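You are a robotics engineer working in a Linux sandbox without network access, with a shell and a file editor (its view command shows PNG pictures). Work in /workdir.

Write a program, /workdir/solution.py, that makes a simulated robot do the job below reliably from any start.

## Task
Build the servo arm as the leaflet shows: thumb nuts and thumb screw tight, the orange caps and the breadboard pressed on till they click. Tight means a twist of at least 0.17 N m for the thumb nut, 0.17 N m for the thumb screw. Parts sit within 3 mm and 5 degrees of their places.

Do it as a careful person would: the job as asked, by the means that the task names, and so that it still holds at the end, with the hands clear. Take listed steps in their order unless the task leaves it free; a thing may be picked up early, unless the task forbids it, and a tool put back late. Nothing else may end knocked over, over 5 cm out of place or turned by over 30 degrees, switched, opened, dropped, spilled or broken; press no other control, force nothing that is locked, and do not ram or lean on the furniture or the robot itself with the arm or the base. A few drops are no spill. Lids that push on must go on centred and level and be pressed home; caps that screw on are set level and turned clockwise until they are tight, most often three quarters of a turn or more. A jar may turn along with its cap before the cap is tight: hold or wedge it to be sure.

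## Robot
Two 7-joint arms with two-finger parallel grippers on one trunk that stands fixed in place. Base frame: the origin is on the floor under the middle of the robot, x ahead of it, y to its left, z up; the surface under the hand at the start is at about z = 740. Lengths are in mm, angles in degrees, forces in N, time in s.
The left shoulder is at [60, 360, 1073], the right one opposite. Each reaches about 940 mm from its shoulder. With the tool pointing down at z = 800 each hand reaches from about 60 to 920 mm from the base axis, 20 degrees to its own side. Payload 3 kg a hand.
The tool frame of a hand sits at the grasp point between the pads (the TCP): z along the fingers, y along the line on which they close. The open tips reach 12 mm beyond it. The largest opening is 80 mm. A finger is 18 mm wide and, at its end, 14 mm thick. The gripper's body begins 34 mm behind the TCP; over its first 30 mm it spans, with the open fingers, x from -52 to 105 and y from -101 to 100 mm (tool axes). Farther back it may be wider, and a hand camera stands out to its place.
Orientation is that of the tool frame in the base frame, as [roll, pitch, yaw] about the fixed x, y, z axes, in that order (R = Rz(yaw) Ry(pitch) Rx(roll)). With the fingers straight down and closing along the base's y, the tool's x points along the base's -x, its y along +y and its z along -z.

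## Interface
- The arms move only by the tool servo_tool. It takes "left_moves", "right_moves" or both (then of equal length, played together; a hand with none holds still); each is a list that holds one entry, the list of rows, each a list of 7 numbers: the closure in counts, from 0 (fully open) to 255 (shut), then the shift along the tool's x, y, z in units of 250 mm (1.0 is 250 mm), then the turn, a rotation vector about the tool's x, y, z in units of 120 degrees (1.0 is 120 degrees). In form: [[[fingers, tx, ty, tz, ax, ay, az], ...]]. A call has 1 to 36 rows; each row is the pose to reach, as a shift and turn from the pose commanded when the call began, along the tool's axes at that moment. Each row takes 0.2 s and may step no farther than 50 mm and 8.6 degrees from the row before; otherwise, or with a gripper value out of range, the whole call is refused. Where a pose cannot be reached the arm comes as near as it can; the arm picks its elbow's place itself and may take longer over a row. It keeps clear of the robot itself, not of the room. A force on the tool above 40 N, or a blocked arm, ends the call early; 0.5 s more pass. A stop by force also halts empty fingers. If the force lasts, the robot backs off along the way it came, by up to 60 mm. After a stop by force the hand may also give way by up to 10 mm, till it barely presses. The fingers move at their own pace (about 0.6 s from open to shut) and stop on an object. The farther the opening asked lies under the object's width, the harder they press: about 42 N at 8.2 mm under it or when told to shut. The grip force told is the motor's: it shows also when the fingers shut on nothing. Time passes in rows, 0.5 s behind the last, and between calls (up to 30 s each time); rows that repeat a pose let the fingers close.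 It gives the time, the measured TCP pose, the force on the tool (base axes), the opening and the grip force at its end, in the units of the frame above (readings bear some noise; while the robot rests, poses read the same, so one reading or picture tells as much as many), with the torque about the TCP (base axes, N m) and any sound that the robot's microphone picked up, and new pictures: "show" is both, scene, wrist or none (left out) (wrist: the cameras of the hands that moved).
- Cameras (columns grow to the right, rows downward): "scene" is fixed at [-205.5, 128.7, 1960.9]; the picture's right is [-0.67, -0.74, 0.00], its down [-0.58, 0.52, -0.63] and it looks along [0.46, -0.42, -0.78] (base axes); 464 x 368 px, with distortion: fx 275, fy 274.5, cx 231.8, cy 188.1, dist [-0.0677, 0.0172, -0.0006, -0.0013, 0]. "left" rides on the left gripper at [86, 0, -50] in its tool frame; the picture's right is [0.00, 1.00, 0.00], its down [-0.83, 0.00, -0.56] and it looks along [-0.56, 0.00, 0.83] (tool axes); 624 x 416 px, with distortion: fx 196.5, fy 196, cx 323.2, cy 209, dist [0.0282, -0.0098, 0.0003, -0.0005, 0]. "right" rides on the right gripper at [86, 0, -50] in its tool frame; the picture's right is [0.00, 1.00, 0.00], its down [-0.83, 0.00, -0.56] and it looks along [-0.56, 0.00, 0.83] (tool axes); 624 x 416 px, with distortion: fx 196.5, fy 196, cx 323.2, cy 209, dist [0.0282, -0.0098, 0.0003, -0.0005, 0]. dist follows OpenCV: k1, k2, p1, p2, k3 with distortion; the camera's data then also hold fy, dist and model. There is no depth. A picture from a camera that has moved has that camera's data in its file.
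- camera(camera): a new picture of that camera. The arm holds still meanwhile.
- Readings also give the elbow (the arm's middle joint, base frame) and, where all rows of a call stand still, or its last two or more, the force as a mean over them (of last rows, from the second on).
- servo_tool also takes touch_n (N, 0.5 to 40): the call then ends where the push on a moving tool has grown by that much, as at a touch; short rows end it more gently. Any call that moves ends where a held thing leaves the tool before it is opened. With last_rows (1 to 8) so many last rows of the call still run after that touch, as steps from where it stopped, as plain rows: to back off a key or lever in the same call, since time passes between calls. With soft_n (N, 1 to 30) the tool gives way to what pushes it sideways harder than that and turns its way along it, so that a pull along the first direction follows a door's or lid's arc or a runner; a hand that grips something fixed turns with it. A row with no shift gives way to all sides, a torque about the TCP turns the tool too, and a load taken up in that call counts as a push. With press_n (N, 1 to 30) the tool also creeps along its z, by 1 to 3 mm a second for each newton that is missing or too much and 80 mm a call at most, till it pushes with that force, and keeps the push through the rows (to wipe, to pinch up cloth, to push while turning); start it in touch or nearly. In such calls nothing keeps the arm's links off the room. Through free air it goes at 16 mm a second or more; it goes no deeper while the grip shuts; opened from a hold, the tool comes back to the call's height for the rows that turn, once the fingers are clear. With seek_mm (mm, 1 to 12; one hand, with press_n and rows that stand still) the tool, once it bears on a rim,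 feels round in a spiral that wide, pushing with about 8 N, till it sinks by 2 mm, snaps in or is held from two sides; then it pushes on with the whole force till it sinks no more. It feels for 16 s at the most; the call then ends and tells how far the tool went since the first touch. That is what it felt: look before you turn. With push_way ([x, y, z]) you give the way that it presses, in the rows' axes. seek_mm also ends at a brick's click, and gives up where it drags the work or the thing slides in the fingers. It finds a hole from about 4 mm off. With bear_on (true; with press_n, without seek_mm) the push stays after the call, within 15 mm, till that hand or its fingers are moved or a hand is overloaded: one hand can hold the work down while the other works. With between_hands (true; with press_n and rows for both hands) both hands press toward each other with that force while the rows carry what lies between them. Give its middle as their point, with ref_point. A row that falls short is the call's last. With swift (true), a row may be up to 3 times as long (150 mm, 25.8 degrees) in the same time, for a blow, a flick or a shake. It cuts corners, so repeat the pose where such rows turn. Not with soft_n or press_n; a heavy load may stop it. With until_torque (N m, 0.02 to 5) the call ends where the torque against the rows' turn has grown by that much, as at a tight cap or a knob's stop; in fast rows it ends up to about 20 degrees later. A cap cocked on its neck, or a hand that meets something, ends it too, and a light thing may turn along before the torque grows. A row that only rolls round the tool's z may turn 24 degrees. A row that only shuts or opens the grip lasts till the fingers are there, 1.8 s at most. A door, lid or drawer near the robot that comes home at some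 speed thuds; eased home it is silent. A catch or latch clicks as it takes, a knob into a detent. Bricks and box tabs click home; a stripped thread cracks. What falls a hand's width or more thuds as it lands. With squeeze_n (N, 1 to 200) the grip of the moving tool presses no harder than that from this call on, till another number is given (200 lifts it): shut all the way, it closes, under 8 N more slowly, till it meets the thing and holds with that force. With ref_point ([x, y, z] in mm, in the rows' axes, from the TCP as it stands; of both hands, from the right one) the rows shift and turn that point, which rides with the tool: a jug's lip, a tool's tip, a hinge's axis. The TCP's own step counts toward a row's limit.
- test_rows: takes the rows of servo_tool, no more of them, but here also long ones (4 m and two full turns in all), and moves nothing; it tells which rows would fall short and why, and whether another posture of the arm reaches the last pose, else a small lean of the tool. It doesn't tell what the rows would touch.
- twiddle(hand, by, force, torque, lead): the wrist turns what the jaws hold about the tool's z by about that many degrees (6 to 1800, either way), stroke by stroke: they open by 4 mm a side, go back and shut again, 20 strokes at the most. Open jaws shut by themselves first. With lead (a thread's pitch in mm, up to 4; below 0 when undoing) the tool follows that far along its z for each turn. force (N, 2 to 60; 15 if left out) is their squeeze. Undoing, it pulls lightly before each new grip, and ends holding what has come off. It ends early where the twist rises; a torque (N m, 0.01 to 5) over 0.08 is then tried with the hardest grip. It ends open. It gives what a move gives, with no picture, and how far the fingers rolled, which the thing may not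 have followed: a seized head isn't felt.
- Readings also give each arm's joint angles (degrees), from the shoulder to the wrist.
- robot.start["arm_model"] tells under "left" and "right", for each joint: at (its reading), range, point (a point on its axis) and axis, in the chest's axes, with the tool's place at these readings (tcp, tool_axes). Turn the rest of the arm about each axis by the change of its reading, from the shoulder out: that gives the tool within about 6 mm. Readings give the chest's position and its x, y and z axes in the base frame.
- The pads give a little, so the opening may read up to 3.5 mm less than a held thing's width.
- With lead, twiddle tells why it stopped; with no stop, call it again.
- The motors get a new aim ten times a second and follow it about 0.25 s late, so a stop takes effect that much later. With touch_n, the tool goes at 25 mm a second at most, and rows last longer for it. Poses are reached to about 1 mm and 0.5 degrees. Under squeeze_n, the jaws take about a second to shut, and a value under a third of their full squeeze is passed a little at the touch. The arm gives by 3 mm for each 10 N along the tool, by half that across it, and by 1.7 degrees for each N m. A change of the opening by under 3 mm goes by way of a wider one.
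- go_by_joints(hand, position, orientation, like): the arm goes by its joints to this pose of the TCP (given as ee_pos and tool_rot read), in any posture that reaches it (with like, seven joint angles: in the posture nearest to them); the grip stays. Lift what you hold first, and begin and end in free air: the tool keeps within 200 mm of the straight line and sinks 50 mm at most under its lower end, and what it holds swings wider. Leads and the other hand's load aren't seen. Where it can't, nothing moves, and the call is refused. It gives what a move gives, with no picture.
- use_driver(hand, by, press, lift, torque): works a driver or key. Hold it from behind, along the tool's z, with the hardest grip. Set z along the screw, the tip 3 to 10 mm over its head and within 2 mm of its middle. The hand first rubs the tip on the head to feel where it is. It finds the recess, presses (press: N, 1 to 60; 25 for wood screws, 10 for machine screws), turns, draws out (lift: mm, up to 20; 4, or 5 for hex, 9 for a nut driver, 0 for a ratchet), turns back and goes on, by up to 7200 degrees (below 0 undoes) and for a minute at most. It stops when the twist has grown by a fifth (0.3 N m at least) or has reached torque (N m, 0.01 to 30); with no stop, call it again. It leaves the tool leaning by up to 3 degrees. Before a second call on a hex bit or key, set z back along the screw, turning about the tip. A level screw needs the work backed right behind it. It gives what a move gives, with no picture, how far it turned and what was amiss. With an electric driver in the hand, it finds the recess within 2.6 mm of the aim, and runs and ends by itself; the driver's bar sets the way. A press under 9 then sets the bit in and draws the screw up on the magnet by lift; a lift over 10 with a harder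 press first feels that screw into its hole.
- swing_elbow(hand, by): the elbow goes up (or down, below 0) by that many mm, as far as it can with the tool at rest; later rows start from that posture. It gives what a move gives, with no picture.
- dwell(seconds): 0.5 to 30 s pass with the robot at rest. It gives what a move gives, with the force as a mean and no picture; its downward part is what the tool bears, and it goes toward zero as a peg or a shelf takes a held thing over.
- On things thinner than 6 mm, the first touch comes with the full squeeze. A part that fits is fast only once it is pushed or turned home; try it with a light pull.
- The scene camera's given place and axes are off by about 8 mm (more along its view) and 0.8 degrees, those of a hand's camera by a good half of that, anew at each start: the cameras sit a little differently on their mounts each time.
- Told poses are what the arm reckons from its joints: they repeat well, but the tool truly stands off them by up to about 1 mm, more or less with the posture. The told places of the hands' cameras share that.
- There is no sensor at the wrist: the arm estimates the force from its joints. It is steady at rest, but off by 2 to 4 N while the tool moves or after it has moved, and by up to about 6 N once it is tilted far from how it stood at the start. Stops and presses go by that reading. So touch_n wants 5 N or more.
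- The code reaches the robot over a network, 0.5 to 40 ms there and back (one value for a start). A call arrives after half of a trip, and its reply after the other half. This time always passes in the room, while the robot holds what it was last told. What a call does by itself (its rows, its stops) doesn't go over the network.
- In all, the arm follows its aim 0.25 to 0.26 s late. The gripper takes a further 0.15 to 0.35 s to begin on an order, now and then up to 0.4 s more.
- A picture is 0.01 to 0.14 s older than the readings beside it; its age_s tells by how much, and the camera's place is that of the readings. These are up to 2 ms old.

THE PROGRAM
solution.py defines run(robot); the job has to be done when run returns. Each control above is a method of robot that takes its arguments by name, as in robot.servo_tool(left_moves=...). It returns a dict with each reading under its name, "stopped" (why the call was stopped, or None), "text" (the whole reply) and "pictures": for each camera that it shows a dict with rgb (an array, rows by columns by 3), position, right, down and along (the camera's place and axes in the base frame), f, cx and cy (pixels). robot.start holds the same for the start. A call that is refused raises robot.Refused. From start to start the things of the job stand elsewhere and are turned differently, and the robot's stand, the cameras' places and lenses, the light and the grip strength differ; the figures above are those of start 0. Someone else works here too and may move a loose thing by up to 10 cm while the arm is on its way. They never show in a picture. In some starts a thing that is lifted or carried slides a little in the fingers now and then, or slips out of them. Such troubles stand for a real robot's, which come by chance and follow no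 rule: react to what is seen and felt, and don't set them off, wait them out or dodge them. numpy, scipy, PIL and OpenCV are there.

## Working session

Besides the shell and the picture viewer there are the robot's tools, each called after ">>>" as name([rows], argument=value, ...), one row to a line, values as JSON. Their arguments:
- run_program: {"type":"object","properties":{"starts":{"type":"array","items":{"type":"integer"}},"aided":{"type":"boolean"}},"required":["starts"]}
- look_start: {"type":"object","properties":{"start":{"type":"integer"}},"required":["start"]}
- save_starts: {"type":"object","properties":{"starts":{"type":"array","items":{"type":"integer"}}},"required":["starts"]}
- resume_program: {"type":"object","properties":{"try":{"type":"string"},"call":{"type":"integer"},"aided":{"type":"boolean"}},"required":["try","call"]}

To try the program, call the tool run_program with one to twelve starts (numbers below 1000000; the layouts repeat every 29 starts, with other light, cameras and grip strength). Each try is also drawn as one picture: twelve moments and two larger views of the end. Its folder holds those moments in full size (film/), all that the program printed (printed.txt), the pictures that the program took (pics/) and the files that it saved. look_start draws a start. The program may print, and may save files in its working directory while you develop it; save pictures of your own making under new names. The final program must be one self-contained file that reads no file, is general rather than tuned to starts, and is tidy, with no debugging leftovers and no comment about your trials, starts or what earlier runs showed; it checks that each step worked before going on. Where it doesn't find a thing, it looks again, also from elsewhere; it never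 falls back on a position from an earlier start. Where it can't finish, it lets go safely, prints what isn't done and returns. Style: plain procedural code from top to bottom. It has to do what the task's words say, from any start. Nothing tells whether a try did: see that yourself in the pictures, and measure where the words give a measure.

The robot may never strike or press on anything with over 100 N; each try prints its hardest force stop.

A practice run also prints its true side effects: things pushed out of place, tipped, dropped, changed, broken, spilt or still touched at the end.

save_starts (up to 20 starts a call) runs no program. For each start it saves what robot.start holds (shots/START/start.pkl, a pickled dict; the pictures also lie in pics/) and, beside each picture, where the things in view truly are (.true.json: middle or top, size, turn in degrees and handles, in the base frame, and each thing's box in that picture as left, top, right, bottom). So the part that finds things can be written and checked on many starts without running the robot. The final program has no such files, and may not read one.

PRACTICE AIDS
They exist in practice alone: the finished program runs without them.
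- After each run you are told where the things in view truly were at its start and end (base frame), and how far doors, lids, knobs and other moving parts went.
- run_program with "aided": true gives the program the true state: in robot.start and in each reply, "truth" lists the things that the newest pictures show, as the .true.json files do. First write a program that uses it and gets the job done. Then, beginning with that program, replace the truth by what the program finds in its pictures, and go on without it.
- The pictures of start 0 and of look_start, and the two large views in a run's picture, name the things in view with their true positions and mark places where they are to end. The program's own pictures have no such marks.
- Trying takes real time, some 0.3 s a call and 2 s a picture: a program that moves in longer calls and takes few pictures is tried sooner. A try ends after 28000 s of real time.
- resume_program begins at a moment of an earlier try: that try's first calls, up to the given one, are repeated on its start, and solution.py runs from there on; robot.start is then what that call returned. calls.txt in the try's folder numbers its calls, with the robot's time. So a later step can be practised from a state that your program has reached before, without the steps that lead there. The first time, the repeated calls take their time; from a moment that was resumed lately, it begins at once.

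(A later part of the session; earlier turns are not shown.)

```bash
cd /workdir; ls dev dev/src runs | head -80; wc -l dev/src/*; cat dev/src/10_head.py dev/src/20_kit.py
```

```text
dev:
__pycache__
ba.py
cal.py
ckpt
core.py
dv.py
fake.py
g6.py
geo.py
gfit.pkl
gfit.py
gmodels.py
go.sh
hs.py
mk.sh
mv.py
ov.py
plantest.py
relook.py
src
v6.py

dev/src:
10_head.py
20_kit.py
25_move.py
30_see.py
40_find.py
50_look.py
60_plan.py
70_work.py

runs:
002_start1
004_start0
005_start0
006_start0
007_start0
008_start0
009_start0
009_start12
009_start17
009_start22
009_start24
009_start27
009_start3
009_start7
010_start0
011_start0
012_start0
013_start0
014_start0
015_start0
016_start0
017_start0
018_start0
019_start0
   65 dev/src/10_head.py
  199 dev/src/20_kit.py
  108 dev/src/25_move.py
  170 dev/src/30_see.py
  194 dev/src/40_find.py
   74 dev/src/50_look.py
  108 dev/src/60_plan.py
  130 dev/src/70_work.py
 1048 total
"""Builds the servo arm from the kit on the mat, in the order of its leaflet.

Lengths are in mm and angles in degrees; a pose is a 4 x 4 matrix. A part's frame lies in the
middle of its underside, with x along its length. A hand's frame is its tool frame turned over:
z points away from the finger tips, y is the line on which they close, the camera is on the -x side.
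Pixels are complex numbers (column + 1j * row). Parts are found and measured by fitting the edges
of their models to the pictures of the hand cameras.
"""
import itertools

import cv2
import numpy as np
from numpy.linalg import inv, norm
from scipy.spatial import KDTree
from scipy.spatial.transform import Rotation


class Trouble(Exception):
    """The job cannot go on."""


# ------------------------------------------------------------------ poses

def pose(x=0, y=0, z=0, yaw=0, pitch=0, roll=0):
    matrix = np.eye(4)
    matrix[:3, :3] = Rotation.from_euler('xyz', [roll, pitch, yaw], degrees=True).as_matrix()
    matrix[:3, 3] = x, y, z
    return matrix


def nudge(vector):
    """The pose given by a shift and a rotation vector."""
    matrix = pose(*vector[:3])
    matrix[:3, :3] = Rotation.from_rotvec(vector[3:], degrees=True).as_matrix()
    return matrix


def as_vector(matrix):
    return np.r_[matrix[:3, 3], Rotation.from_matrix(matrix[:3, :3]).as_rotvec(degrees=True)]


def carry(matrix, points):
    return points @ matrix[:3, :3].T + matrix[:3, 3]


def raised(matrix, by):
    return pose(z=by) @ matrix


def yaw_of(matrix):
    return np.degrees(np.arctan2(matrix[1, 0], matrix[0, 0]))


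def wrap(angle, period=360):
    return (angle + period / 2) % period - period / 2


def grid(*axes):
    return np.array(list(itertools.product(*axes)), float)


def span(half, step):
    count = int(round(half / step))
    return np.arange(-count, count + 1) * step


# ------------------------------------------------------------------ the kit

def ring(radius, x=0, y=0):
    angles = np.arange(28) * np.pi / 14
    return np.c_[x + radius * np.cos(angles), y + radius * np.sin(angles)]


def oblong(length, width, x=0, y=0, back=0, front=0):
    """A rectangle whose corners at -x and +x are rounded by `back` and `front`."""
    corners = []
    for k, (sx, sy, radius) in enumerate(((1, 1, front), (-1, 1, back), (-1, -1, back), (1, -1, front))):
        angles = np.radians(90 * k + np.linspace(0, 90, 7 if radius else 1))
        corners.append(np.c_[x + sx * (length / 2 - radius) + radius * np.cos(angles),
                             y + sy * (width / 2 - radius) + radius * np.sin(angles)])
    return np.vstack(corners)


def gear(teeth, root, tip, x, y, phase=0):
    corners = []
    for k, (radius, side) in itertools.product(range(teeth), ((root, -1), (tip, -0.6), (tip, 0.6), (root, 1))):
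        angle = np.radians(phase + k * 360 / teeth) + side / radius
        corners.append((x + radius * np.cos(angle), y + radius * np.sin(angle)))
    return np.array(corners)


def prism(outline, low, high, shows='', holes=()):
    """An upright solid. `shows` names its edges that a camera sees: top, bottom, sides."""
    outline = np.array(outline, float)
    hull = cv2.convexHull(outline.astype(np.float32))[:, 0].astype(float)
    normals = (np.roll(hull, -1, 0) - hull)[:, ::-1] * [1, -1]
    normals /= norm(normals, axis=1, keepdims=True)
    faces = np.vstack([np.c_[normals, np.zeros(len(hull)), -(normals * hull).sum(1)],
                       [0, 0, 1, -high], [0, 0, -1, low]])
    return dict(outline=outline, low=low, high=high, shows=shows, holes=holes, faces=faces)


def pin(radius, x, y, low, high):
    """A round pin with a chamfered tip."""
    return [prism(ring(radius, x, y), low, high - 1, 's'), prism(ring(radius - 1.05, x, y), high - 1, high, 't')]


def plate(thickness):
    return [prism(oblong(108, 36, back=5, front=5), 0, thickness, 'tb',
                  [ring(3.5, 42), ring(3.5, -42), oblong(41, 21)])]


def claw_finger(side):
    arm = [(-21.7, -7.65), (9.65, -10.8), (30.1, 3.95), (45.4, 7.3), (45.45, 11.85), (26.95, 11.95), (7.5, 0.4),
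           (-21.7, 6.35)]
    tab = [(-17.5, -4.8), (1.7, -8.3), (1.7, 0.45), (-17.5, 4.25)]
    return [prism(gear(20, 10.76, 13.04, -34.4, 1.15 * side, -4.5 * side), 0, 6, 't', [ring(3.3, -34.4, 1.15 * side)]),
            prism((np.array(arm) * [1, side])[::side], 0, 6, 't'),
            prism((np.array(tab) * [1, side])[::side], 6, 14, 't')]


SHAPES = {
    'base': [prism(oblong(329.6, 103.9, back=6, front=40), 0, 8.85, 'tb'), *pin(5, -125, 0, 9, 58),
             *pin(3, -62, 0, 9, 53), *pin(3, 22, 0, 9, 53), prism(ring(4, 112), 9, 25, 's')],
    'boom': [prism(oblong(173.2, 43.9, back=7.5, front=3), 0, 5, 'tb',
                   [ring(2.6, -68.5), oblong(24, 13, 31, -6)]
                   + [ring(2.5, x - 68.5, y) for x, y in grid((-8, 8), (-8, 8))]
                   + [ring(1.55, x, y) for x, y in grid(np.arange(-40.5, 8, 16), (-14, 14))]),
             prism(oblong(6, 42, 83.5), 5, 12.4, 'tbs'),
             prism(ring(4.65, 53.5, 12), 5, 12, 't'), *pin(3, 53.5, 12, 12, 30.5),
             prism(ring(4.65, 53.5, -12), 5, 12, 't'), *pin(3, 53.5, -12, 12, 30.5)],
    'clamp': plate(8),
    'mount': plate(5),
    'counterweight': [prism(ring(27.35), 1, 19.1, 'tbs'), prism(ring(26), 19.1, 20, '', [ring(6.4)])],
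    'breadboard': [prism(oblong(46.9, 34.9), 9.1, 16.8, 'tbs'), prism(oblong(46.9, 34.9), 0, 9.1),
                   prism(oblong(19.5, 7, -7.7), 16.8, 19.8, 't'), prism(ring(3.3, 15, 9), 16.8, 29, 'ts')],
    'pan servo': [prism(oblong(39.5, 19.7), 0, 35.7, 'tbs'),
                  prism(oblong(54, 18), 26, 28.4, 't', [ring(1.9, x, y) for x, y in grid((-24, 24), (-5, 5))]),
                  prism(oblong(8, 8, 10), 36.7, 44, 'ts', [ring(2.1, 10)])],
    'right claw finger': claw_finger(1),
    'left claw finger': claw_finger(-1),
    'cover': [prism(oblong(24, 46, back=5, front=5), 0, 4, 'tb', [ring(3.5, 0, 12), ring(3.5, 0, -12)])],
    'horn': [prism(ring(16), 7.3, 11.7, 'tbs', [ring(2.7)]), prism(ring(7), 0, 7.3),
             *(prism(ring(1.1, x, y), 11.7, 17, 'ts') for x, y in grid((-8, 8), (-8, 8)))],
    'claw servo': [prism(oblong(22.5, 11.8), 0, 21.7, 'tbs'), prism(oblong(32, 11.4), 16.4, 18.4, 't'),
                   prism(gear(10, 4.5, 6.5, 5.5, 0), 22.7, 29.5, 't'), prism(ring(1.95, 5.5), 29.5, 30.3, 't')],
    'thumb screw': [prism(ring(12.3), 21, 31, 'tbs'), prism(ring(2), 0, 21)],
    'thumb nut': [prism(ring(12.25), 4, 14, 'tbs', [ring(3.1)]), prism(ring(7), 0, 4)],
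    'glide post': [prism(ring(8), 0, 52, 'tbs'), prism(ring(7), 52, 53)],
    'cap': [prism(ring(7), 0, 10.5, 'tbs'), prism(ring(5.5), 10.5, 12)],
    'sleeve': [prism(ring(7.8), 0.2, 23.85, 'tbs', [ring(3.4)])],
}


def walk(outline, step):
    """Evenly spaced points of an outline, and its direction there."""
    corners = np.vstack([outline, outline[:1]])
    sides = np.diff(corners, axis=0)
    run = np.r_[0, np.cumsum(norm(sides, axis=1))]
    count = max(8, int(run[-1] / step))
    at = (np.arange(count) + 0.5) * run[-1] / count
    k = np.searchsorted(run, at) - 1
    ways = sides[k] / np.diff(run)[k, None]
    return corners[k] + ways * (at - run[k])[:, None], ways


def edge_table(shape):
    """Rows of point, direction, the normals of the two faces that meet there, and the prism's number."""
    rows = []
    for k, solid in enumerate(shape):
        low, high, shows = solid['low'], solid['high'], solid['shows']
        loops = [(hole, high, 1) for hole in solid['holes']]
        loops += [(solid['outline'], z, up) for letter, z, up in (('t', high, 1), ('b', low, -1)) if letter in shows]
        for outline, z, up in loops:
            for (x, y), (dx, dy) in zip(*walk(outline, 1.3)):
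                rows.append([x, y, z, dx, dy, 0, dy, -dx, 0, 0, 0, up, k])
        if 's' in shows:
            sides = np.roll(solid['outline'], -1, 0) - solid['outline']
            for (x, y), (ax, ay), (bx, by) in zip(solid['outline'], np.roll(sides, 1, 0), sides):
                for z in np.arange(low + 0.9, high, 1.8):
                    rows.append([x, y, z, 0, 0, 1, ay, -ax, 0, by, -bx, 0, k])
    return np.array(rows)


def top_points(shape):
    """Points all over a shape's upper faces: what a hand from above could meet."""
    points = []
    for solid in shape:
        inner = grid(span(170, 8), span(56, 8), [solid['high']])
        inside = (inner @ solid['faces'][:-2, :3].T + solid['faces'][:-2, 3]).max(1) < 0
        rim = walk(solid['outline'], 3)[0]
        points += [inner[inside], np.c_[rim, np.full(len(rim), solid['high'])]]
    return np.vstack(points)


def hand_shape(width):
    """What of a hand stands in its camera's view."""
    fingers = [prism(oblong(20, thick, 0, side * (width + thick) / 2), low, high)
               for side in (-1, 1) for thick, low, high in ((15, -10, 7), (28, 7, 34))]
    return fingers + [prism(oblong(48, 206), 31, 90)]


EDGES = {kind: edge_table(shape) for kind, shape in SHAPES.items()}
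TOPS = {kind: top_points(shape) for kind, shape in SHAPES.items()}

# The edges of an open finger's pad that stand out in its camera's view, in the hand's frame.
PAD_EDGES = np.array([[(8.8, 41, 5.9), (8.8, 48.4, 5.9)], [(8.8, 48.4, 6), (-8.8, 48.4, 6)],
                      [(-8.8, 49.4, 6), (-8.8, 49.4, -9)], [(-8.8, 49, -9.1), (-8.8, 41, -9.1)]])
# Turns that leave a part as it was; 0 stands for any.
SYMMETRY = {'mount': 180, 'clamp': 180, 'cover': 180, 'horn': 90, 'counterweight': 0, 'thumb screw': 0,
            'thumb nut': 0, 'glide post': 0, 'cap': 0, 'sleeve': 0}
# Parts that come on rests or in a holder, and how far that lifts them.
PROPPED = {'mount': 8, 'clamp': 8, 'boom': 8, 'cover': 8, 'thumb screw': 2}

# Grasps, as x, y and height of the finger tips on the part, the hand's turn on it (None: any), and the width.
GRASPS = {
    'base': (22, 0, 25, None, 6),
    'counterweight': (0, 0, 9, None, 56),
    'sleeve': (0, 0, 10, None, 16),
    'glide post': (0, 0, 32, None, 16),
    'mount': (0, 0, 1.6, 0, 36),
    'pan servo': (0, 0, 27.2, 0, 19.7),
    'clamp': (0, 0, 2, 0, 36),
    'thumb nut': (0, 0, 5, None, 24.5),
    'horn': (0, 0, 4, None, 32),
    'boom': (-15, 0, -3, 0, 44),
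    'thumb screw': (0, 0, 23, None, 24.6),
    'claw servo': (-7.5, 0, 17.4, 0, 11.8),
    'right claw finger': (-5.5, -2.6, 7, -10.7, 8.7),
    'left claw finger': (-5.5, 2.6, 7, 10.7, 8.7),
    'cover': (0, 0, 0.7, 0, 46),
    'cap': (0, 0, 5.5, None, 14),
    'breadboard': (0, 0, 5, 0, 35),
}
# The leaflet: each part, the part that guides it, its place on that one, and how far it slides down to get there.
STEPS = [dict(zip(('kind', 'host', 'place', 'slide'), row)) for row in (
    ('counterweight', 'base', (-125, 0, 9), 49),
    ('counterweight', 'base', (-125, 0, 29), 29),
    ('sleeve', 'base', (-62, 0, 9), 44),
    ('sleeve', 'base', (22, 0, 9), 44),
    ('glide post', 'base', (112, 0, 9), 19),
    ('mount', 'base', (-20, 0, 33), 20),
    ('pan servo', 'mount', (0, 0, -21), 26),
    ('clamp', 'base', (-20, 0, 38), 15),
    ('thumb nut', 'base', (-62, 0, 46), 7),
    ('thumb nut', 'base', (22, 0, 46), 7),
    ('horn', 'pan servo', (10, 0, 38.3), 5.7),
    ('boom', 'horn', (68.5, 0, 11.7), 5.3),
    ('thumb screw', 'boom', (-68.5, 0, -16), 21),
    ('claw servo', 'boom', (31, -6, -11.4), 16.4),
    ('right claw finger', 'boom', (87.9, -13.15, 12), 18.5),
    ('left claw finger', 'boom', (87.9, 13.15, 12), 18.5),
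    ('cover', 'boom', (53.5, 0, 18), 12.5),
    ('cap', 'boom', (53.5, -12, 22), 8.5),
    ('cap', 'boom', (53.5, 12, 22), 8.5),
    ('breadboard', 'base', (-125, 0, 49), 9),
)]

SCREWED = ('thumb nut', 'thumb screw')
PRESSED = ('cap', 'breadboard')
# Where to try a part, in turn, round the place that the pictures give.
SEARCH = [(0, 0), (0, 0)] + [(radius * np.cos(angle), radius * np.sin(angle))
                             for radius, count in ((0.9, 4), (1.7, 8)) for angle in np.arange(count) * 2 * np.pi / count]
```

```bash
cd /workdir; cat dev/src/25_move.py dev/src/30_see.py
```

```text
# ------------------------------------------------------------------ the robot

HANDS = ('left', 'right')
SIDE = {'left': 1, 'right': -1}
FLIP = np.diag([-1.0, 1, -1, 1])
TIP = 12

robot = None
reading = None                     # the robot's latest reply
closure = {'left': 0, 'right': 0}  # what each gripper was last told
mounts = {}                        # each camera's pose on its hand
parts = []                         # each with its kind, pose and state: loose, held or built
built = {}                         # the part of each kind that went on last
mat = {}                           # the mat's height, the outline of the kit on it, and the rests


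def hand_pose(hand):
    roll, pitch, yaw = reading[hand + '_tool_rot']
    return pose(*reading[hand + '_ee_pos'], yaw, pitch, roll) @ FLIP


def shoulder_to_wrist(hand, place):
    return place[:3, 3] + 207 * place[:3, 2] - (60, 360 * SIDE[hand], 1073)


def wrist_turn(hand, place):
    """How far the last joint stands from the middle of its range."""
    x, y, _ = shoulder_to_wrist(hand, place)
    return wrap(yaw_of(place) - np.degrees(np.arctan2(y, x)) + 45 * SIDE[hand])


def reach_to_spare(hand, place):
    wrist = shoulder_to_wrist(hand, place)
    along = wrist @ place[:3, 2]
    return 719 - np.hypot(along, np.sqrt(wrist @ wrist - along ** 2) - 88)


def servo(hand, places, **options):
    """Takes a hand through a list of poses, one row each."""
    global reading
    back = inv(hand_pose(hand) @ FLIP)
    rows = [[closure[hand], *(as_vector(back @ place @ FLIP) / np.repeat([250, 120], 3)).tolist()] for place in places]
    reading = robot.servo_tool(**{hand + '_moves': [rows]}, **options)
    return not reading['stopped']


def move(hand, target, step=40, rest=0, **options):
    """Moves a hand straight to a pose, `step` mm a row, turning the way that its wrist can."""
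    start = hand_pose(hand)
    turn = wrap(yaw_of(target) - yaw_of(start))
    turn += 360 * round((wrist_turn(hand, target) - wrist_turn(hand, start) - turn) / 360)
    first, last = (as_vector(pose(yaw=-yaw_of(place)) @ place) for place in (start, target))
    lean = last[3:] - first[3:]
    shift = target[:3, 3] - start[:3, 3]
    count = int(max(norm(shift) / step, np.hypot(turn, norm(lean)) / 8)) + 1
    places = [pose(*start[:3, 3] + share * shift, yaw_of(start) + share * turn)
              @ nudge(np.r_[0, 0, 0, first[3:] + share * lean]) for share in np.arange(1, count + 1) / count]
    places += [target] * rest
    return all(servo(hand, places[k:k + 20], **options) for k in range(0, len(places), 20))


def settle(hand, target, within=0.35):
    """Moves to a pose and works off what the joints' friction leaves."""
    move(hand, target, step=10, rest=1)
    for _ in range(4):
        error = as_vector(inv(hand_pose(hand)) @ target)
        if norm(error[:2]) < within and abs(error[2]) < 0.8 and norm(error[3:]) < 0.6:
            break
        servo(hand, [hand_pose(hand) @ nudge(0.7 * error)])


def set_fingers(hand, width):
    closure[hand] = int(np.clip(round(255 * (1 - width / 80)), 0, 255))
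    servo(hand, [hand_pose(hand)] * 3)


def held_by(hand):
    return next((part for part in parts if part['state'] == 'held' and part['hand'] == hand), None)


def standing_points(things):
    return np.vstack([carry(part['pose'], TOPS[part['kind']]) for part in things if part['state'] != 'held']
                     + [mat['rests']])


def travel(hand, target):
    """Goes to a pose over the top of everything on the mat."""
    load = held_by(hand)
    hang = max(TIP, -load['grip'][2, 3]) if load else TIP
    start = hand_pose(hand)
    height = max(standing_points(parts)[:, 2].max() + hang + 14, start[2, 3] - 40, target[2, 3])
    if height > start[2, 3] + 2:
        move(hand, raised(start, height - start[2, 3]), step=20)
    move(hand, raised(target, height - target[2, 3]), step=30 if load else 45)
    if height > target[2, 3] + 2:
        move(hand, target, step=20)


def park(hand):
    """Takes a hand up and to its own side, out of the other's way."""
    if SIDE[hand] * hand_pose(hand)[1, 3] < 400 or hand_pose(hand)[2, 3] < mat['height'] + 150:
        travel(hand, pose(560, 430 * SIDE[hand], mat['height'] + 190))


def take_over(hand):
    park(HANDS[hand == 'left'])


# ------------------------------------------------------------------ pictures

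def prepare(picture, hand, place):
    """Readies a picture taken by `hand` from the hand pose `place`."""
    image = cv2.GaussianBlur(picture['rgb'].astype(np.float32), (0, 0), 0.6)
    lens = [float(value) for value in (picture['f'], picture['fy'], picture['cx'], picture['cy'], *picture['dist'])]
    return dict(image=image, field=edge_field(image), lens=lens, hand=hand, place=place,
                shape=hand_shape(reading[hand + '_gripper_width']))


def edge_field(image):
    """How the edges of an image run, whatever their contrast: twice their angle, as a complex number."""
    dx = cv2.Sobel(image, cv2.CV_32F, 1, 0) / 8
    dy = cv2.Sobel(image, cv2.CV_32F, 0, 1) / 8
    xx, yy, xy = (np.einsum('ijk,ijk->ij', a, b) for a, b in ((dx, dx), (dy, dy), (dx, dy)))
    return (xx - yy + 2j * xy) / (xx + yy + 30)


def camera_of(picture):
    return picture['place'] @ mounts[picture['hand']]


def project(picture, points):
    fx, fy, cx, cy, k1, k2, p1, p2, k3 = picture['lens']
    seen = carry(inv(camera_of(picture)).astype(points.dtype), points)
    ray = (seen[..., 0] + 1j * seen[..., 1]) / np.maximum(seen[..., 2], 1)
    r2 = np.minimum(abs(ray) ** 2, 4.5)
    skew = p2 + 1j * p1
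    ray = ray * (1 + k1 * r2 + k2 * r2 ** 2 + k3 * r2 ** 3) + 2 * skew * r2 + np.conj(skew) * ray ** 2 * (r2 < 4.5)
    return fx * ray.real + cx + 1j * (fy * ray.imag + cy)


def sample(image, pixels, how=cv2.INTER_LINEAR):
    if np.iscomplexobj(image):
        return sample(image.view(np.float32).reshape(*image.shape, 2), pixels, how) @ np.array([1, 1j], np.complex64)
    return cv2.remap(image, pixels.real.astype(np.float32), pixels.imag.astype(np.float32), how)


def hidden(solid, points, eye):
    """Which points a prism hides from the eye, all in the prism's frame."""
    start = points @ solid['faces'][:, :3].T + solid['faces'][:, 3] + 0.1
    rate = (eye - points) @ solid['faces'][:, :3].T
    share = -start / np.where(abs(rate) < 1e-9, 1e-9, rate)
    return np.where(rate < 0, share, 0).max(1) < np.where(rate < 0, 1, share).min(1)


def in_sight(picture, points, others):
    """Which points lie in the picture, and behind neither the hand nor any of the other parts."""
    height, width = picture['field'].shape
    pixels = project(picture, points)
    clear = (abs(pixels.real - width / 2) < width / 2 - 6) & (abs(pixels.imag - height / 2) < height / 2 - 6)
    eye = camera_of(picture)[:3, 3]
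    screens = [(picture['shape'], picture['place'])] + [(SHAPES[part['kind']], part['pose']) for part in others]
    for shape, place in screens:
        local, local_eye = carry(inv(place), points), carry(inv(place), eye)
        for solid in shape:
            low = np.r_[solid['outline'].min(0), solid['low']]
            high = np.r_[solid['outline'].max(0), solid['high']]
            near = clear & (np.maximum(local, local_eye) > low).all(1) & (np.minimum(local, local_eye) < high).all(1)
            if near.any():
                clear[near] = ~hidden(solid, local[near], local_eye)
    return clear


def edges_facing(kind, eye):
    """The edges of a part by itself that an eye sees, in the part's frame."""
    edges = EDGES[kind]
    first, second = (((eye - edges[:, :3]) * edges[:, k:k + 3]).sum(1) > 0 for k in (6, 9))
    keep = np.where(edges[:, 5] == 1, first != second, first | second)
    for k, solid in enumerate(SHAPES[kind]):
        keep &= (edges[:, 12] == k) | ~hidden(solid, edges[:, :3], eye)
    return edges[keep]


def sighting(picture, kind, place, movers=(), others=(), within=260):
    """The edges that a picture should show of a part. `movers` are the (key, frame) pairs that may shift it."""
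    eye = camera_of(picture)[:3, 3]
    edges = edges_facing(kind, carry(inv(place), eye))
    points, ways = carry(place, edges[:, :3]), edges[:, 3:6] @ place[:3, :3].T
    keep = (norm(points - eye, axis=1) < within) & in_sight(picture, points, others)
    return dict(picture=picture, points=points[keep], ways=ways[keep], movers=list(movers))


def motion(movers, shifts):
    """The motion, in the room's frame, that shifts give to a sighting with these movers."""
    total = np.eye(4)
    for key, frame in movers:
        if key in shifts:
            total = total @ frame @ nudge(shifts[key]) @ inv(frame)
    return total


def outline_in_picture(seen, shifts):
    """A sighting's points, their pixels, the edges' normals there, and pixels per mm along the edges."""
    points = carry(motion(seen['movers'], shifts), seen['points'])
    pixels = project(seen['picture'], points)
    along = (project(seen['picture'], points + 0.01 * seen['ways']) - pixels) / 0.01
    return points, pixels, 1j * along / abs(along), abs(along)


def nearest_edges(picture, pixels, normals, window):
    """How far along each normal the picture's edge lies, and how strong it is."""
    steps = span(window + 1, 0.5)
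    profile = sum(sample(picture['image'], pixels[:, None] + normals[:, None] * (steps + side), cv2.INTER_CUBIC)
                  for side in (-0.7j, 0.7j)) / 2
    slope = norm(profile[:, 2:] - profile[:, :-2], axis=2)
    before, here, after = slope[:, :-2], slope[:, 1:-1], slope[:, 2:]
    merit = (here >= after) * (here > before) * np.sqrt(here) * np.exp(-1.4 * (steps[2:-2] / window) ** 2)
    best = np.arange(len(pixels)), merit.argmax(1)
    bend = np.minimum(before[best] - 2 * here[best] + after[best], -1e-6)
    offsets = steps[2:-2][best[1]] + np.clip(0.25 * (before[best] - after[best]) / bend, -0.5, 0.5)
    return offsets, here[best] * (merit[best] > 0)


def fit(sightings, slack, shifts=(), windows=(3.5, 3, 2.5, 2, 1.5, 1.5)):
    """The shifts that lay the sightings on their pictures' edges; `slack` is how far each is likely to go."""
    keys = list(slack)
    spread = np.maximum(np.concatenate([slack[key] for key in keys]), 1e-3)
    start = np.concatenate([dict(shifts).get(key, np.zeros(6)) for key in keys])
    now = start.copy()
    for window in windows:
        shifts = dict(zip(keys, now.reshape(-1, 6)))
        matrix, vector = np.diag(spread ** -2.0), (start - now) / spread ** 2
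        for seen in sightings:
            if len(seen['points']) < 5:
                continue
            points, pixels, normals, scale = outline_in_picture(seen, shifts)
            offsets, strength = nearest_edges(seen['picture'], pixels, normals, window)
            weights = np.clip((strength - 3) / 15, 0, 1) * np.minimum(scale / 1.5, 1) / (2 + 32 * (offsets / window) ** 2)
            pull = np.stack([((project(seen['picture'], points + 0.01 * axis) - pixels) / normals).real / 0.01
                             for axis in np.eye(3)], 1)
            rates = np.zeros((len(points), len(now)))
            for key, frame in seen['movers']:
                k = 6 * keys.index(key)
                rates[:, k:k + 3] = pull @ frame[:3, :3]
                rates[:, k + 3:k + 6] = np.radians(np.cross(points - frame[:3, 3], pull)) @ frame[:3, :3]
            matrix += rates.T @ (rates * weights[:, None])
            vector += rates.T @ (offsets * weights)
        now = now + np.linalg.solve(matrix, vector)
    return dict(zip(keys, now.reshape(-1, 6)))


def sweep(sightings, key, trials, shifts=()):
    """Of many trial shifts of one mover, the one with which the sightings suit their pictures best."""
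    turns = Rotation.from_rotvec(trials[:, 3:], degrees=True).as_matrix()
    merit, count = np.zeros(len(trials)), 1
    for seen in sightings:
        if len(seen['points']) < 5:
            continue
        frame = dict(seen['movers'])[key]
        every = 1 + len(seen['points']) // 150
        points, _, normals, _ = (values[::every] for values in outline_in_picture(seen, shifts))
        moved = carry(frame, carry(inv(frame), points) @ turns.transpose(0, 2, 1) + trials[:, None, :3])
        merit += every * (sample(seen['picture']['field'], project(seen['picture'], moved)) @ normals ** -2).real
        count += len(seen['points'])
    return trials[np.argmax(merit / count - 0.002 * norm(trials, axis=1))]


def support(sightings, shifts):
    """The share of the sightings' edges that the pictures bear out."""
    hits = [np.zeros(5)]
    for seen in sightings:
        if len(seen['points']) >= 5:
            _, pixels, normals, _ = outline_in_picture(seen, shifts)
            offsets, strength = nearest_edges(seen['picture'], pixels, normals, 1.5)
            agree = (sample(seen['picture']['field'], pixels[:, None])[:, 0] / normals ** 2).real
            hits.append((abs(offsets) < 0.8) & (strength > 4) & (agree > 0.1))
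    return np.concatenate(hits).mean()
```

```bash
cd /workdir; cat dev/src/40_find.py dev/src/50_look.py
```

```text
# ------------------------------------------------------------------ finding parts

def told_camera(picture):
    return np.vstack([np.array([picture[key] for key in ('right', 'down', 'along', 'position')]).T, (0, 0, 0, 1)])


def take_picture(hand):
    servo(hand, [hand_pose(hand)], show='wrist')
    return prepare(reading['pictures'][hand], hand, hand_pose(hand))


def level_field(pictures, area, z):
    """The edges that lie at height z, as a map of the area merged from the pictures."""
    xs, ys = np.meshgrid(*area)
    points = np.dstack([xs, ys, np.full(xs.shape, z)]).astype(np.float32)
    coarse = cv2.resize(points, None, fx=0.2, fy=0.2)
    total, weights = 0, 0.1
    for picture in pictures:
        away = camera_of(picture)[:3, 3] - coarse
        weight = (away[..., 2] * 200 / norm(away, axis=2) ** 2) ** 3
        weight *= in_sight(picture, coarse.reshape(-1, 3), ()).reshape(weight.shape)
        weight = cv2.resize(weight.astype(np.float32), xs.shape[::-1])
        total = total + weight * edge_field(sample(picture['image'], project(picture, points)))
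        weights = weights + weight
    field = total / weights
    return cv2.GaussianBlur(np.dstack([field.real, field.imag]), (0, 0), 0.7)


def likely_places(kind, z, pictures, area, fields, others):
    """The poses at height z, off the other parts, where a part's upper outlines suit the pictures best."""
    edges = edges_facing(kind, np.array([0, 0, 1e5]))
    edges = edges[edges[:, 11] == 1]
    edges = edges[np.minimum(*((edges[:, 3:5] * np.roll(edges[:, 3:5], k, 0)).sum(1) for k in (-1, 1))) > 0.6]
    levels = 2 * np.round((z + edges[:, 2]) / 2)
    pitch = area[0][1] - area[0][0]
    spots, twists = (edges[:, 0] + 1j * edges[:, 1]) / pitch, (edges[:, 6] + 1j * edges[:, 7]) ** 2
    half = int(abs(spots).max()) + 2
    free = np.ones((len(area[1]), len(area[0])), np.float32)
    for part in others:
        cells = (carry(part['pose'], TOPS[part['kind']])[:, :2] - (area[0][0], area[1][0])) / pitch
        cv2.fillConvexPoly(free, cv2.convexHull(cells.astype(np.int32)), 0)
    free = cv2.erode(free, np.ones((3, 3)))[..., None]
    period = SYMMETRY.get(kind, 360) or 1
    found = []
    for yaw in np.arange(0, period, 120 / half):
        turn, merit = np.exp(1j * np.radians(yaw)), 0
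        for level in np.unique(levels):
            here = levels == level
            if here.mean() < 0.08:
                continue
            if level not in fields:
                fields[level] = level_field(pictures, area, level)
            stencil = np.zeros((2 * half + 1, 2 * half + 1), np.complex64)
            cells = np.round(spots[here] * turn + half * (1 + 1j))
            np.add.at(stencil, (cells.imag.astype(int), cells.real.astype(int)), twists[here] * turn ** 2)
            padded = cv2.copyMakeBorder(fields[level] * free, half, half, half, half, cv2.BORDER_CONSTANT)
            merit = merit + cv2.matchTemplate(padded, np.dstack([stencil.real, stencil.imag]), cv2.TM_CCORR)
        peaks = (merit == cv2.dilate(merit, np.ones((9, 9)))) & (merit > 0.5 * merit.max())
        found += [(merit[i, j], area[0][j], area[1][i], yaw) for i, j in zip(*np.nonzero(peaks))]
    kept = []
    for _, x, y, yaw in sorted(found, reverse=True):
        if all(np.hypot(x - a, y - b) > 8 or abs(wrap(yaw - c, min(period, 180))) > 30 for a, b, c in kept):
            kept.append((x, y, yaw))
        if len(kept) == (3 if half > 30 else 10):
            break
    return [pose(x, y, z, yaw + flip) for x, y, yaw in kept for flip in ((0, 180) if period == 360 else (0,))]


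def check_place(kind, place, pictures, others):
    """Fits a part near a pose in the pictures that show it best: how well they bear it out, and its pose."""
    movers = [('part', place)]
    distances = [norm(camera_of(picture)[:3, 3] - place[:3, 3]) for picture in pictures]
    views = [(sighting(pictures[k], kind, place, movers, others, 400), distances[k]) for k in np.argsort(distances)[:6]]
    views = [seen for seen, _ in sorted(views, key=lambda view: -len(view[0]['points']) / view[1] ** 2)[:4]]
    turn = 5 if SYMMETRY.get(kind, 360) else 0
    rough = sweep(views, 'part', grid(span(4.5, 1.5), span(4.5, 1.5), [0], [0], [0], span(2 * turn, 5)))
    shifts = fit(views, {'part': (3, 3, 0.3, 0, 0, turn)}, {'part': rough}, (3, 2.5, 2, 1.5))
    return support(views, shifts), place @ nudge(shifts['part'] * (1, 1, 0, 1, 1, 1))


def find(kind, pictures, area, fields, least=0.48):
    """Adds a part of this kind that the pictures show on the mat and that is not known yet."""
    others = [part for part in parts if part['state'] != 'held']
    for lift in {PROPPED.get(kind, 0): None, 0: None}:
        places = likely_places(kind, mat['height'] + lift, pictures, area, fields, others)
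        merit, place = max((check_place(kind, place, pictures, others) for place in places),
                           key=lambda result: result[0], default=(0, None))
        if merit > least:
            parts.append(dict(kind=kind, pose=place, state='loose'))
            return parts[-1]
    return None


def missing_kinds():
    wanted = ['base'] + [step['kind'] for step in STEPS]
    have = [part['kind'] for part in parts]
    return [kind for kind in SHAPES for _ in range(wanted.count(kind) - have.count(kind))]


def pad_sighting(pictures):
    """The open fingers' pads in the mean of one camera's pictures, which blurs all else."""
    image = np.mean([picture['image'] for picture in pictures], 0)
    starts, ends = np.vstack([PAD_EDGES, PAD_EDGES * (1, -1, 1)]).transpose(1, 0, 2)
    shares = np.linspace(0.15, 0.85, 30)[:, None, None]
    ways = (ends - starts) / norm(ends - starts, axis=1, keepdims=True)
    return dict(picture=dict(pictures[0], image=image, field=edge_field(image), place=np.eye(4)),
                points=(starts + shares * (ends - starts)).reshape(-1, 3), ways=np.tile(ways, (30, 1)),
                movers=[(pictures[0]['hand'], np.eye(4))])


def lift_all(by):
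    mat['height'] += by
    for part in parts:
        if part['state'] != 'held':
            part['pose'] = raised(part['pose'], by)


def calibrate(pictures, pads, windows):
    """Fits the cameras' mounts, the mat's height and the known parts to all the pictures at once."""
    slack = {'mat': (0, 0, 4, 0, 0, 0)}
    sightings = list(pads)
    for hand in HANDS:
        slack[hand], slack[hand, 'arm'] = (2, 2, 2, 0.6, 0.6, 0.6), (0.5, 0.5, 0.5, 0, 0, 0)
    for k, part in enumerate(parts):
        slack[k] = (2, 2, 0, 0, 0, 1)
        others = [other for other in parts if other is not part]
        for n, picture in enumerate(pictures):
            hand, place = picture['hand'], picture['place']
            slack['picture', n] = (0.3, 0.3, 0.3, 0.03, 0.03, 0.03)
            movers = [(hand, place), (('picture', n), place), ((hand, 'arm'), np.eye(4)), ('mat', np.eye(4)),
                      (k, part['pose'])]
            sightings.append(sighting(picture, part['kind'], part['pose'], movers, others))
    shifts = fit(sightings, slack, windows=windows)
    for hand in HANDS:
        mounts[hand] = inv(nudge(shifts[hand])) @ mounts[hand]
    for k, part in enumerate(parts):
        part['pose'] = part['pose'] @ nudge(shifts[k])
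    lift_all(shifts['mat'][2])


def photograph_mat(rise=0, turn=0):
    """Pictures of the whole working area, taken by each hand over its half."""
    pictures = []
    for hand in HANDS:
        take_over(hand)
        closure[hand] = 0
        for x, y, yaw in ((670, 250, 0), (790, 230, 0), (760, 110, -90), (660, 180, -90), (660, 40, 0), (740, -10, -30)):
            move(hand, pose(x, y * SIDE[hand], mat['height'] + 130 + rise, (yaw + turn) * SIDE[hand]))
            pictures.append(take_picture(hand))
    return pictures


def survey():
    """Calibrates the hand cameras and finds the kit."""
    mat.update(height=747, rests=np.array([[700, 0, 810]]))
    for hand in HANDS:
        mounts[hand] = inv(hand_pose(hand)) @ told_camera(robot.start['pictures'][hand])
    pictures = photograph_mat()
    pads = [pad_sighting([picture for picture in pictures if picture['hand'] == hand]) for hand in HANDS]
    for hand, seen in zip(HANDS, pads):
        rough = sweep([seen], hand, grid(span(12, 1), span(12, 1), span(15, 1), [0], [0], [0]))
        mounts[hand] = inv(nudge(fit([seen], {hand: (3, 3, 3, 0, 0, 0)}, {hand: rough})[hand])) @ mounts[hand]
    fields = {}
    for kind in ('base', 'boom', 'clamp', 'mount', 'counterweight', 'counterweight'):
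        find(kind, pictures, (np.arange(530, 940, 2), np.arange(-410, 410, 2)), fields, least=0.35)
    calibrate(pictures, pads, (7, 6, 5, 5, 4, 4))
    calibrate(pictures, pads, (4, 3, 3, 2.5, 2, 2))
    parts.clear()
    for rise, turn in ((25, 25), (-10, -25), (None, None)):
        fields = {}
        for kind in missing_kinds():
            find(kind, pictures, (np.arange(550, 920, 1.5), np.arange(-390, 390, 1.5)), fields)
        if not missing_kinds():
            break
        if rise is None:
            raise Trouble('cannot find the ' + ', '.join(missing_kinds()))
        pictures += photograph_mat(rise, turn)
    calibrate(pictures, pads, (2.5, 2, 1.5, 1.5))
    built['base'] = next(part for part in parts if part['kind'] == 'base')
    built['base']['state'] = 'built'
    propped = [part for part in parts if part['pose'][2, 3] > mat['height'] + 1]
    mat['rests'] = np.vstack([rest_points(part) for part in propped] + [np.empty((0, 3))])
    mat['kit'] = cv2.convexHull(standing_points(parts)[:, :2].astype(np.float32))


def rest_points(part):
    """The top of the rests or the holder that a part came on."""
    outlines, top = {
        'mount': ([oblong(8, 48, -30), oblong(8, 48, 30)], 0), 'clamp': ([oblong(8, 48, -30), oblong(8, 48, 30)], 0),
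        'boom': ([oblong(8, 56, -45), oblong(8, 56, 55)], 0), 'cover': ([oblong(36, 8, 0, -12), oblong(36, 8, 0, 12)], 0),
        'thumb screw': ([ring(8)], 21)}[part['kind']]
    return carry(part['pose'], top_points([prism(outline, top - 1, top) for outline in outlines]))


# ------------------------------------------------------------------ measuring from close by

def slack_of(part):
    """How far a part is likely to be from where it is thought to be."""
    turn = 1 if SYMMETRY.get(part['kind'], 360) else 0
    if part['state'] == 'held':
        return np.array([0.3, 0.3, 0.3, 1, 1, 0.5 * turn])
    if part['state'] == 'built' and part['kind'] != 'base':
        return np.array([0.3, 0.3, 0.1, 0, 0, 0.5 * turn])
    return np.array([0.7, 0.7, 0, 0, 0, turn])


def wide_trials(part):
    """Shifts to try on a part that may have been moved or have slid."""
    if part['state'] == 'held':
        return grid([0], [0], span(12, 0.5), [0], span(20, 4), [0])
    turns = span(3, 0.5) if part['kind'] in ('base', 'boom') else span(9, 3) if SYMMETRY.get(part['kind'], 360) else [0]
    return grid(span(9, 1.5), span(9, 1.5), [0], [0], [0], turns)


def movers_of(part, place):
    """A part moves by itself, and with what it is built on."""
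    if part['state'] == 'held':
        return [(id(part), place)]
    return (movers_of(part['host'], place) if 'host' in part else [('mat', np.eye(4))]) + [(id(part), part['pose'])]


def line_of_sight(picture, part):
    """A frame with x along the camera's view of a part, and how poorly the part's size tells its distance."""
    points = EDGES[part['kind']][:, :3]
    middle = carry(part['pose'], points.mean(0))
    x, y, z = middle - camera_of(picture)[:3, 3]
    frame = pose(*middle, *np.degrees([np.arctan2(y, x), np.arctan2(-z, np.hypot(x, y))]))
    return frame, (0.15 * norm([x, y, z]) / norm(points[:, :2].std(0)), 0, 0, 0, 0, 0)


def look(hand, *subjects):
    """Takes a picture and measures anew the parts that it shows. The subjects may be some way off.

    Each part gets a 'seen' value: the share of its edges that the picture bears out, or None if it is out of sight.
    """
    picture = take_picture(hand)
    place = picture['place']
    if held_by(hand):
        held_by(hand)['pose'] = place @ held_by(hand)['grip']
    views, slack = [], {'mat': (1, 1, 0.5, 0, 0, 0)}
    for part in parts:
        frame, slack['size', id(part)] = line_of_sight(picture, part)
        slack[id(part)] = slack_of(part)
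        views.append(sighting(picture, part['kind'], part['pose'], [(('size', id(part)), frame)] + movers_of(part, place),
                              [other for other in parts if other is not part], 230))
    standing = [seen for seen in views if 'mat' in dict(seen['movers'])]
    start = {'mat': sweep(standing, 'mat', grid(span(4, 0.5), span(4, 0.5), [0], [0], [0], [0]))}
    shifts = fit(views, slack, start)
    for part in subjects:
        key = id(part)
        own = [seen for seen in views if key in dict(seen['movers'])]
        trials = wide_trials(part)
        wide = slack | {key: np.maximum(slack[key], abs(trials).max(0) / 2)}
        other = fit(views, wide, start | {key: sweep(own, key, trials, start)})
        if support(own, other) > support(own, shifts) + 0.06:
            shifts, slack = other, wide
    for part, seen in zip(parts, views):
        part['seen'] = support([seen], shifts) if len(seen['points']) > 25 else None
        if part['kind'] != 'base' and (part['seen'] or 0) < 0.4:
            shifts[id(part)] = np.zeros(6)
    for part, seen in zip(parts, views):
        part['pose'] = motion(seen['movers'][1:], shifts) @ part['pose']
        if part['state'] == 'held':
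            part['grip'] = inv(place) @ part['pose']
    mat['height'] += shifts['mat'][2]
    return picture
```

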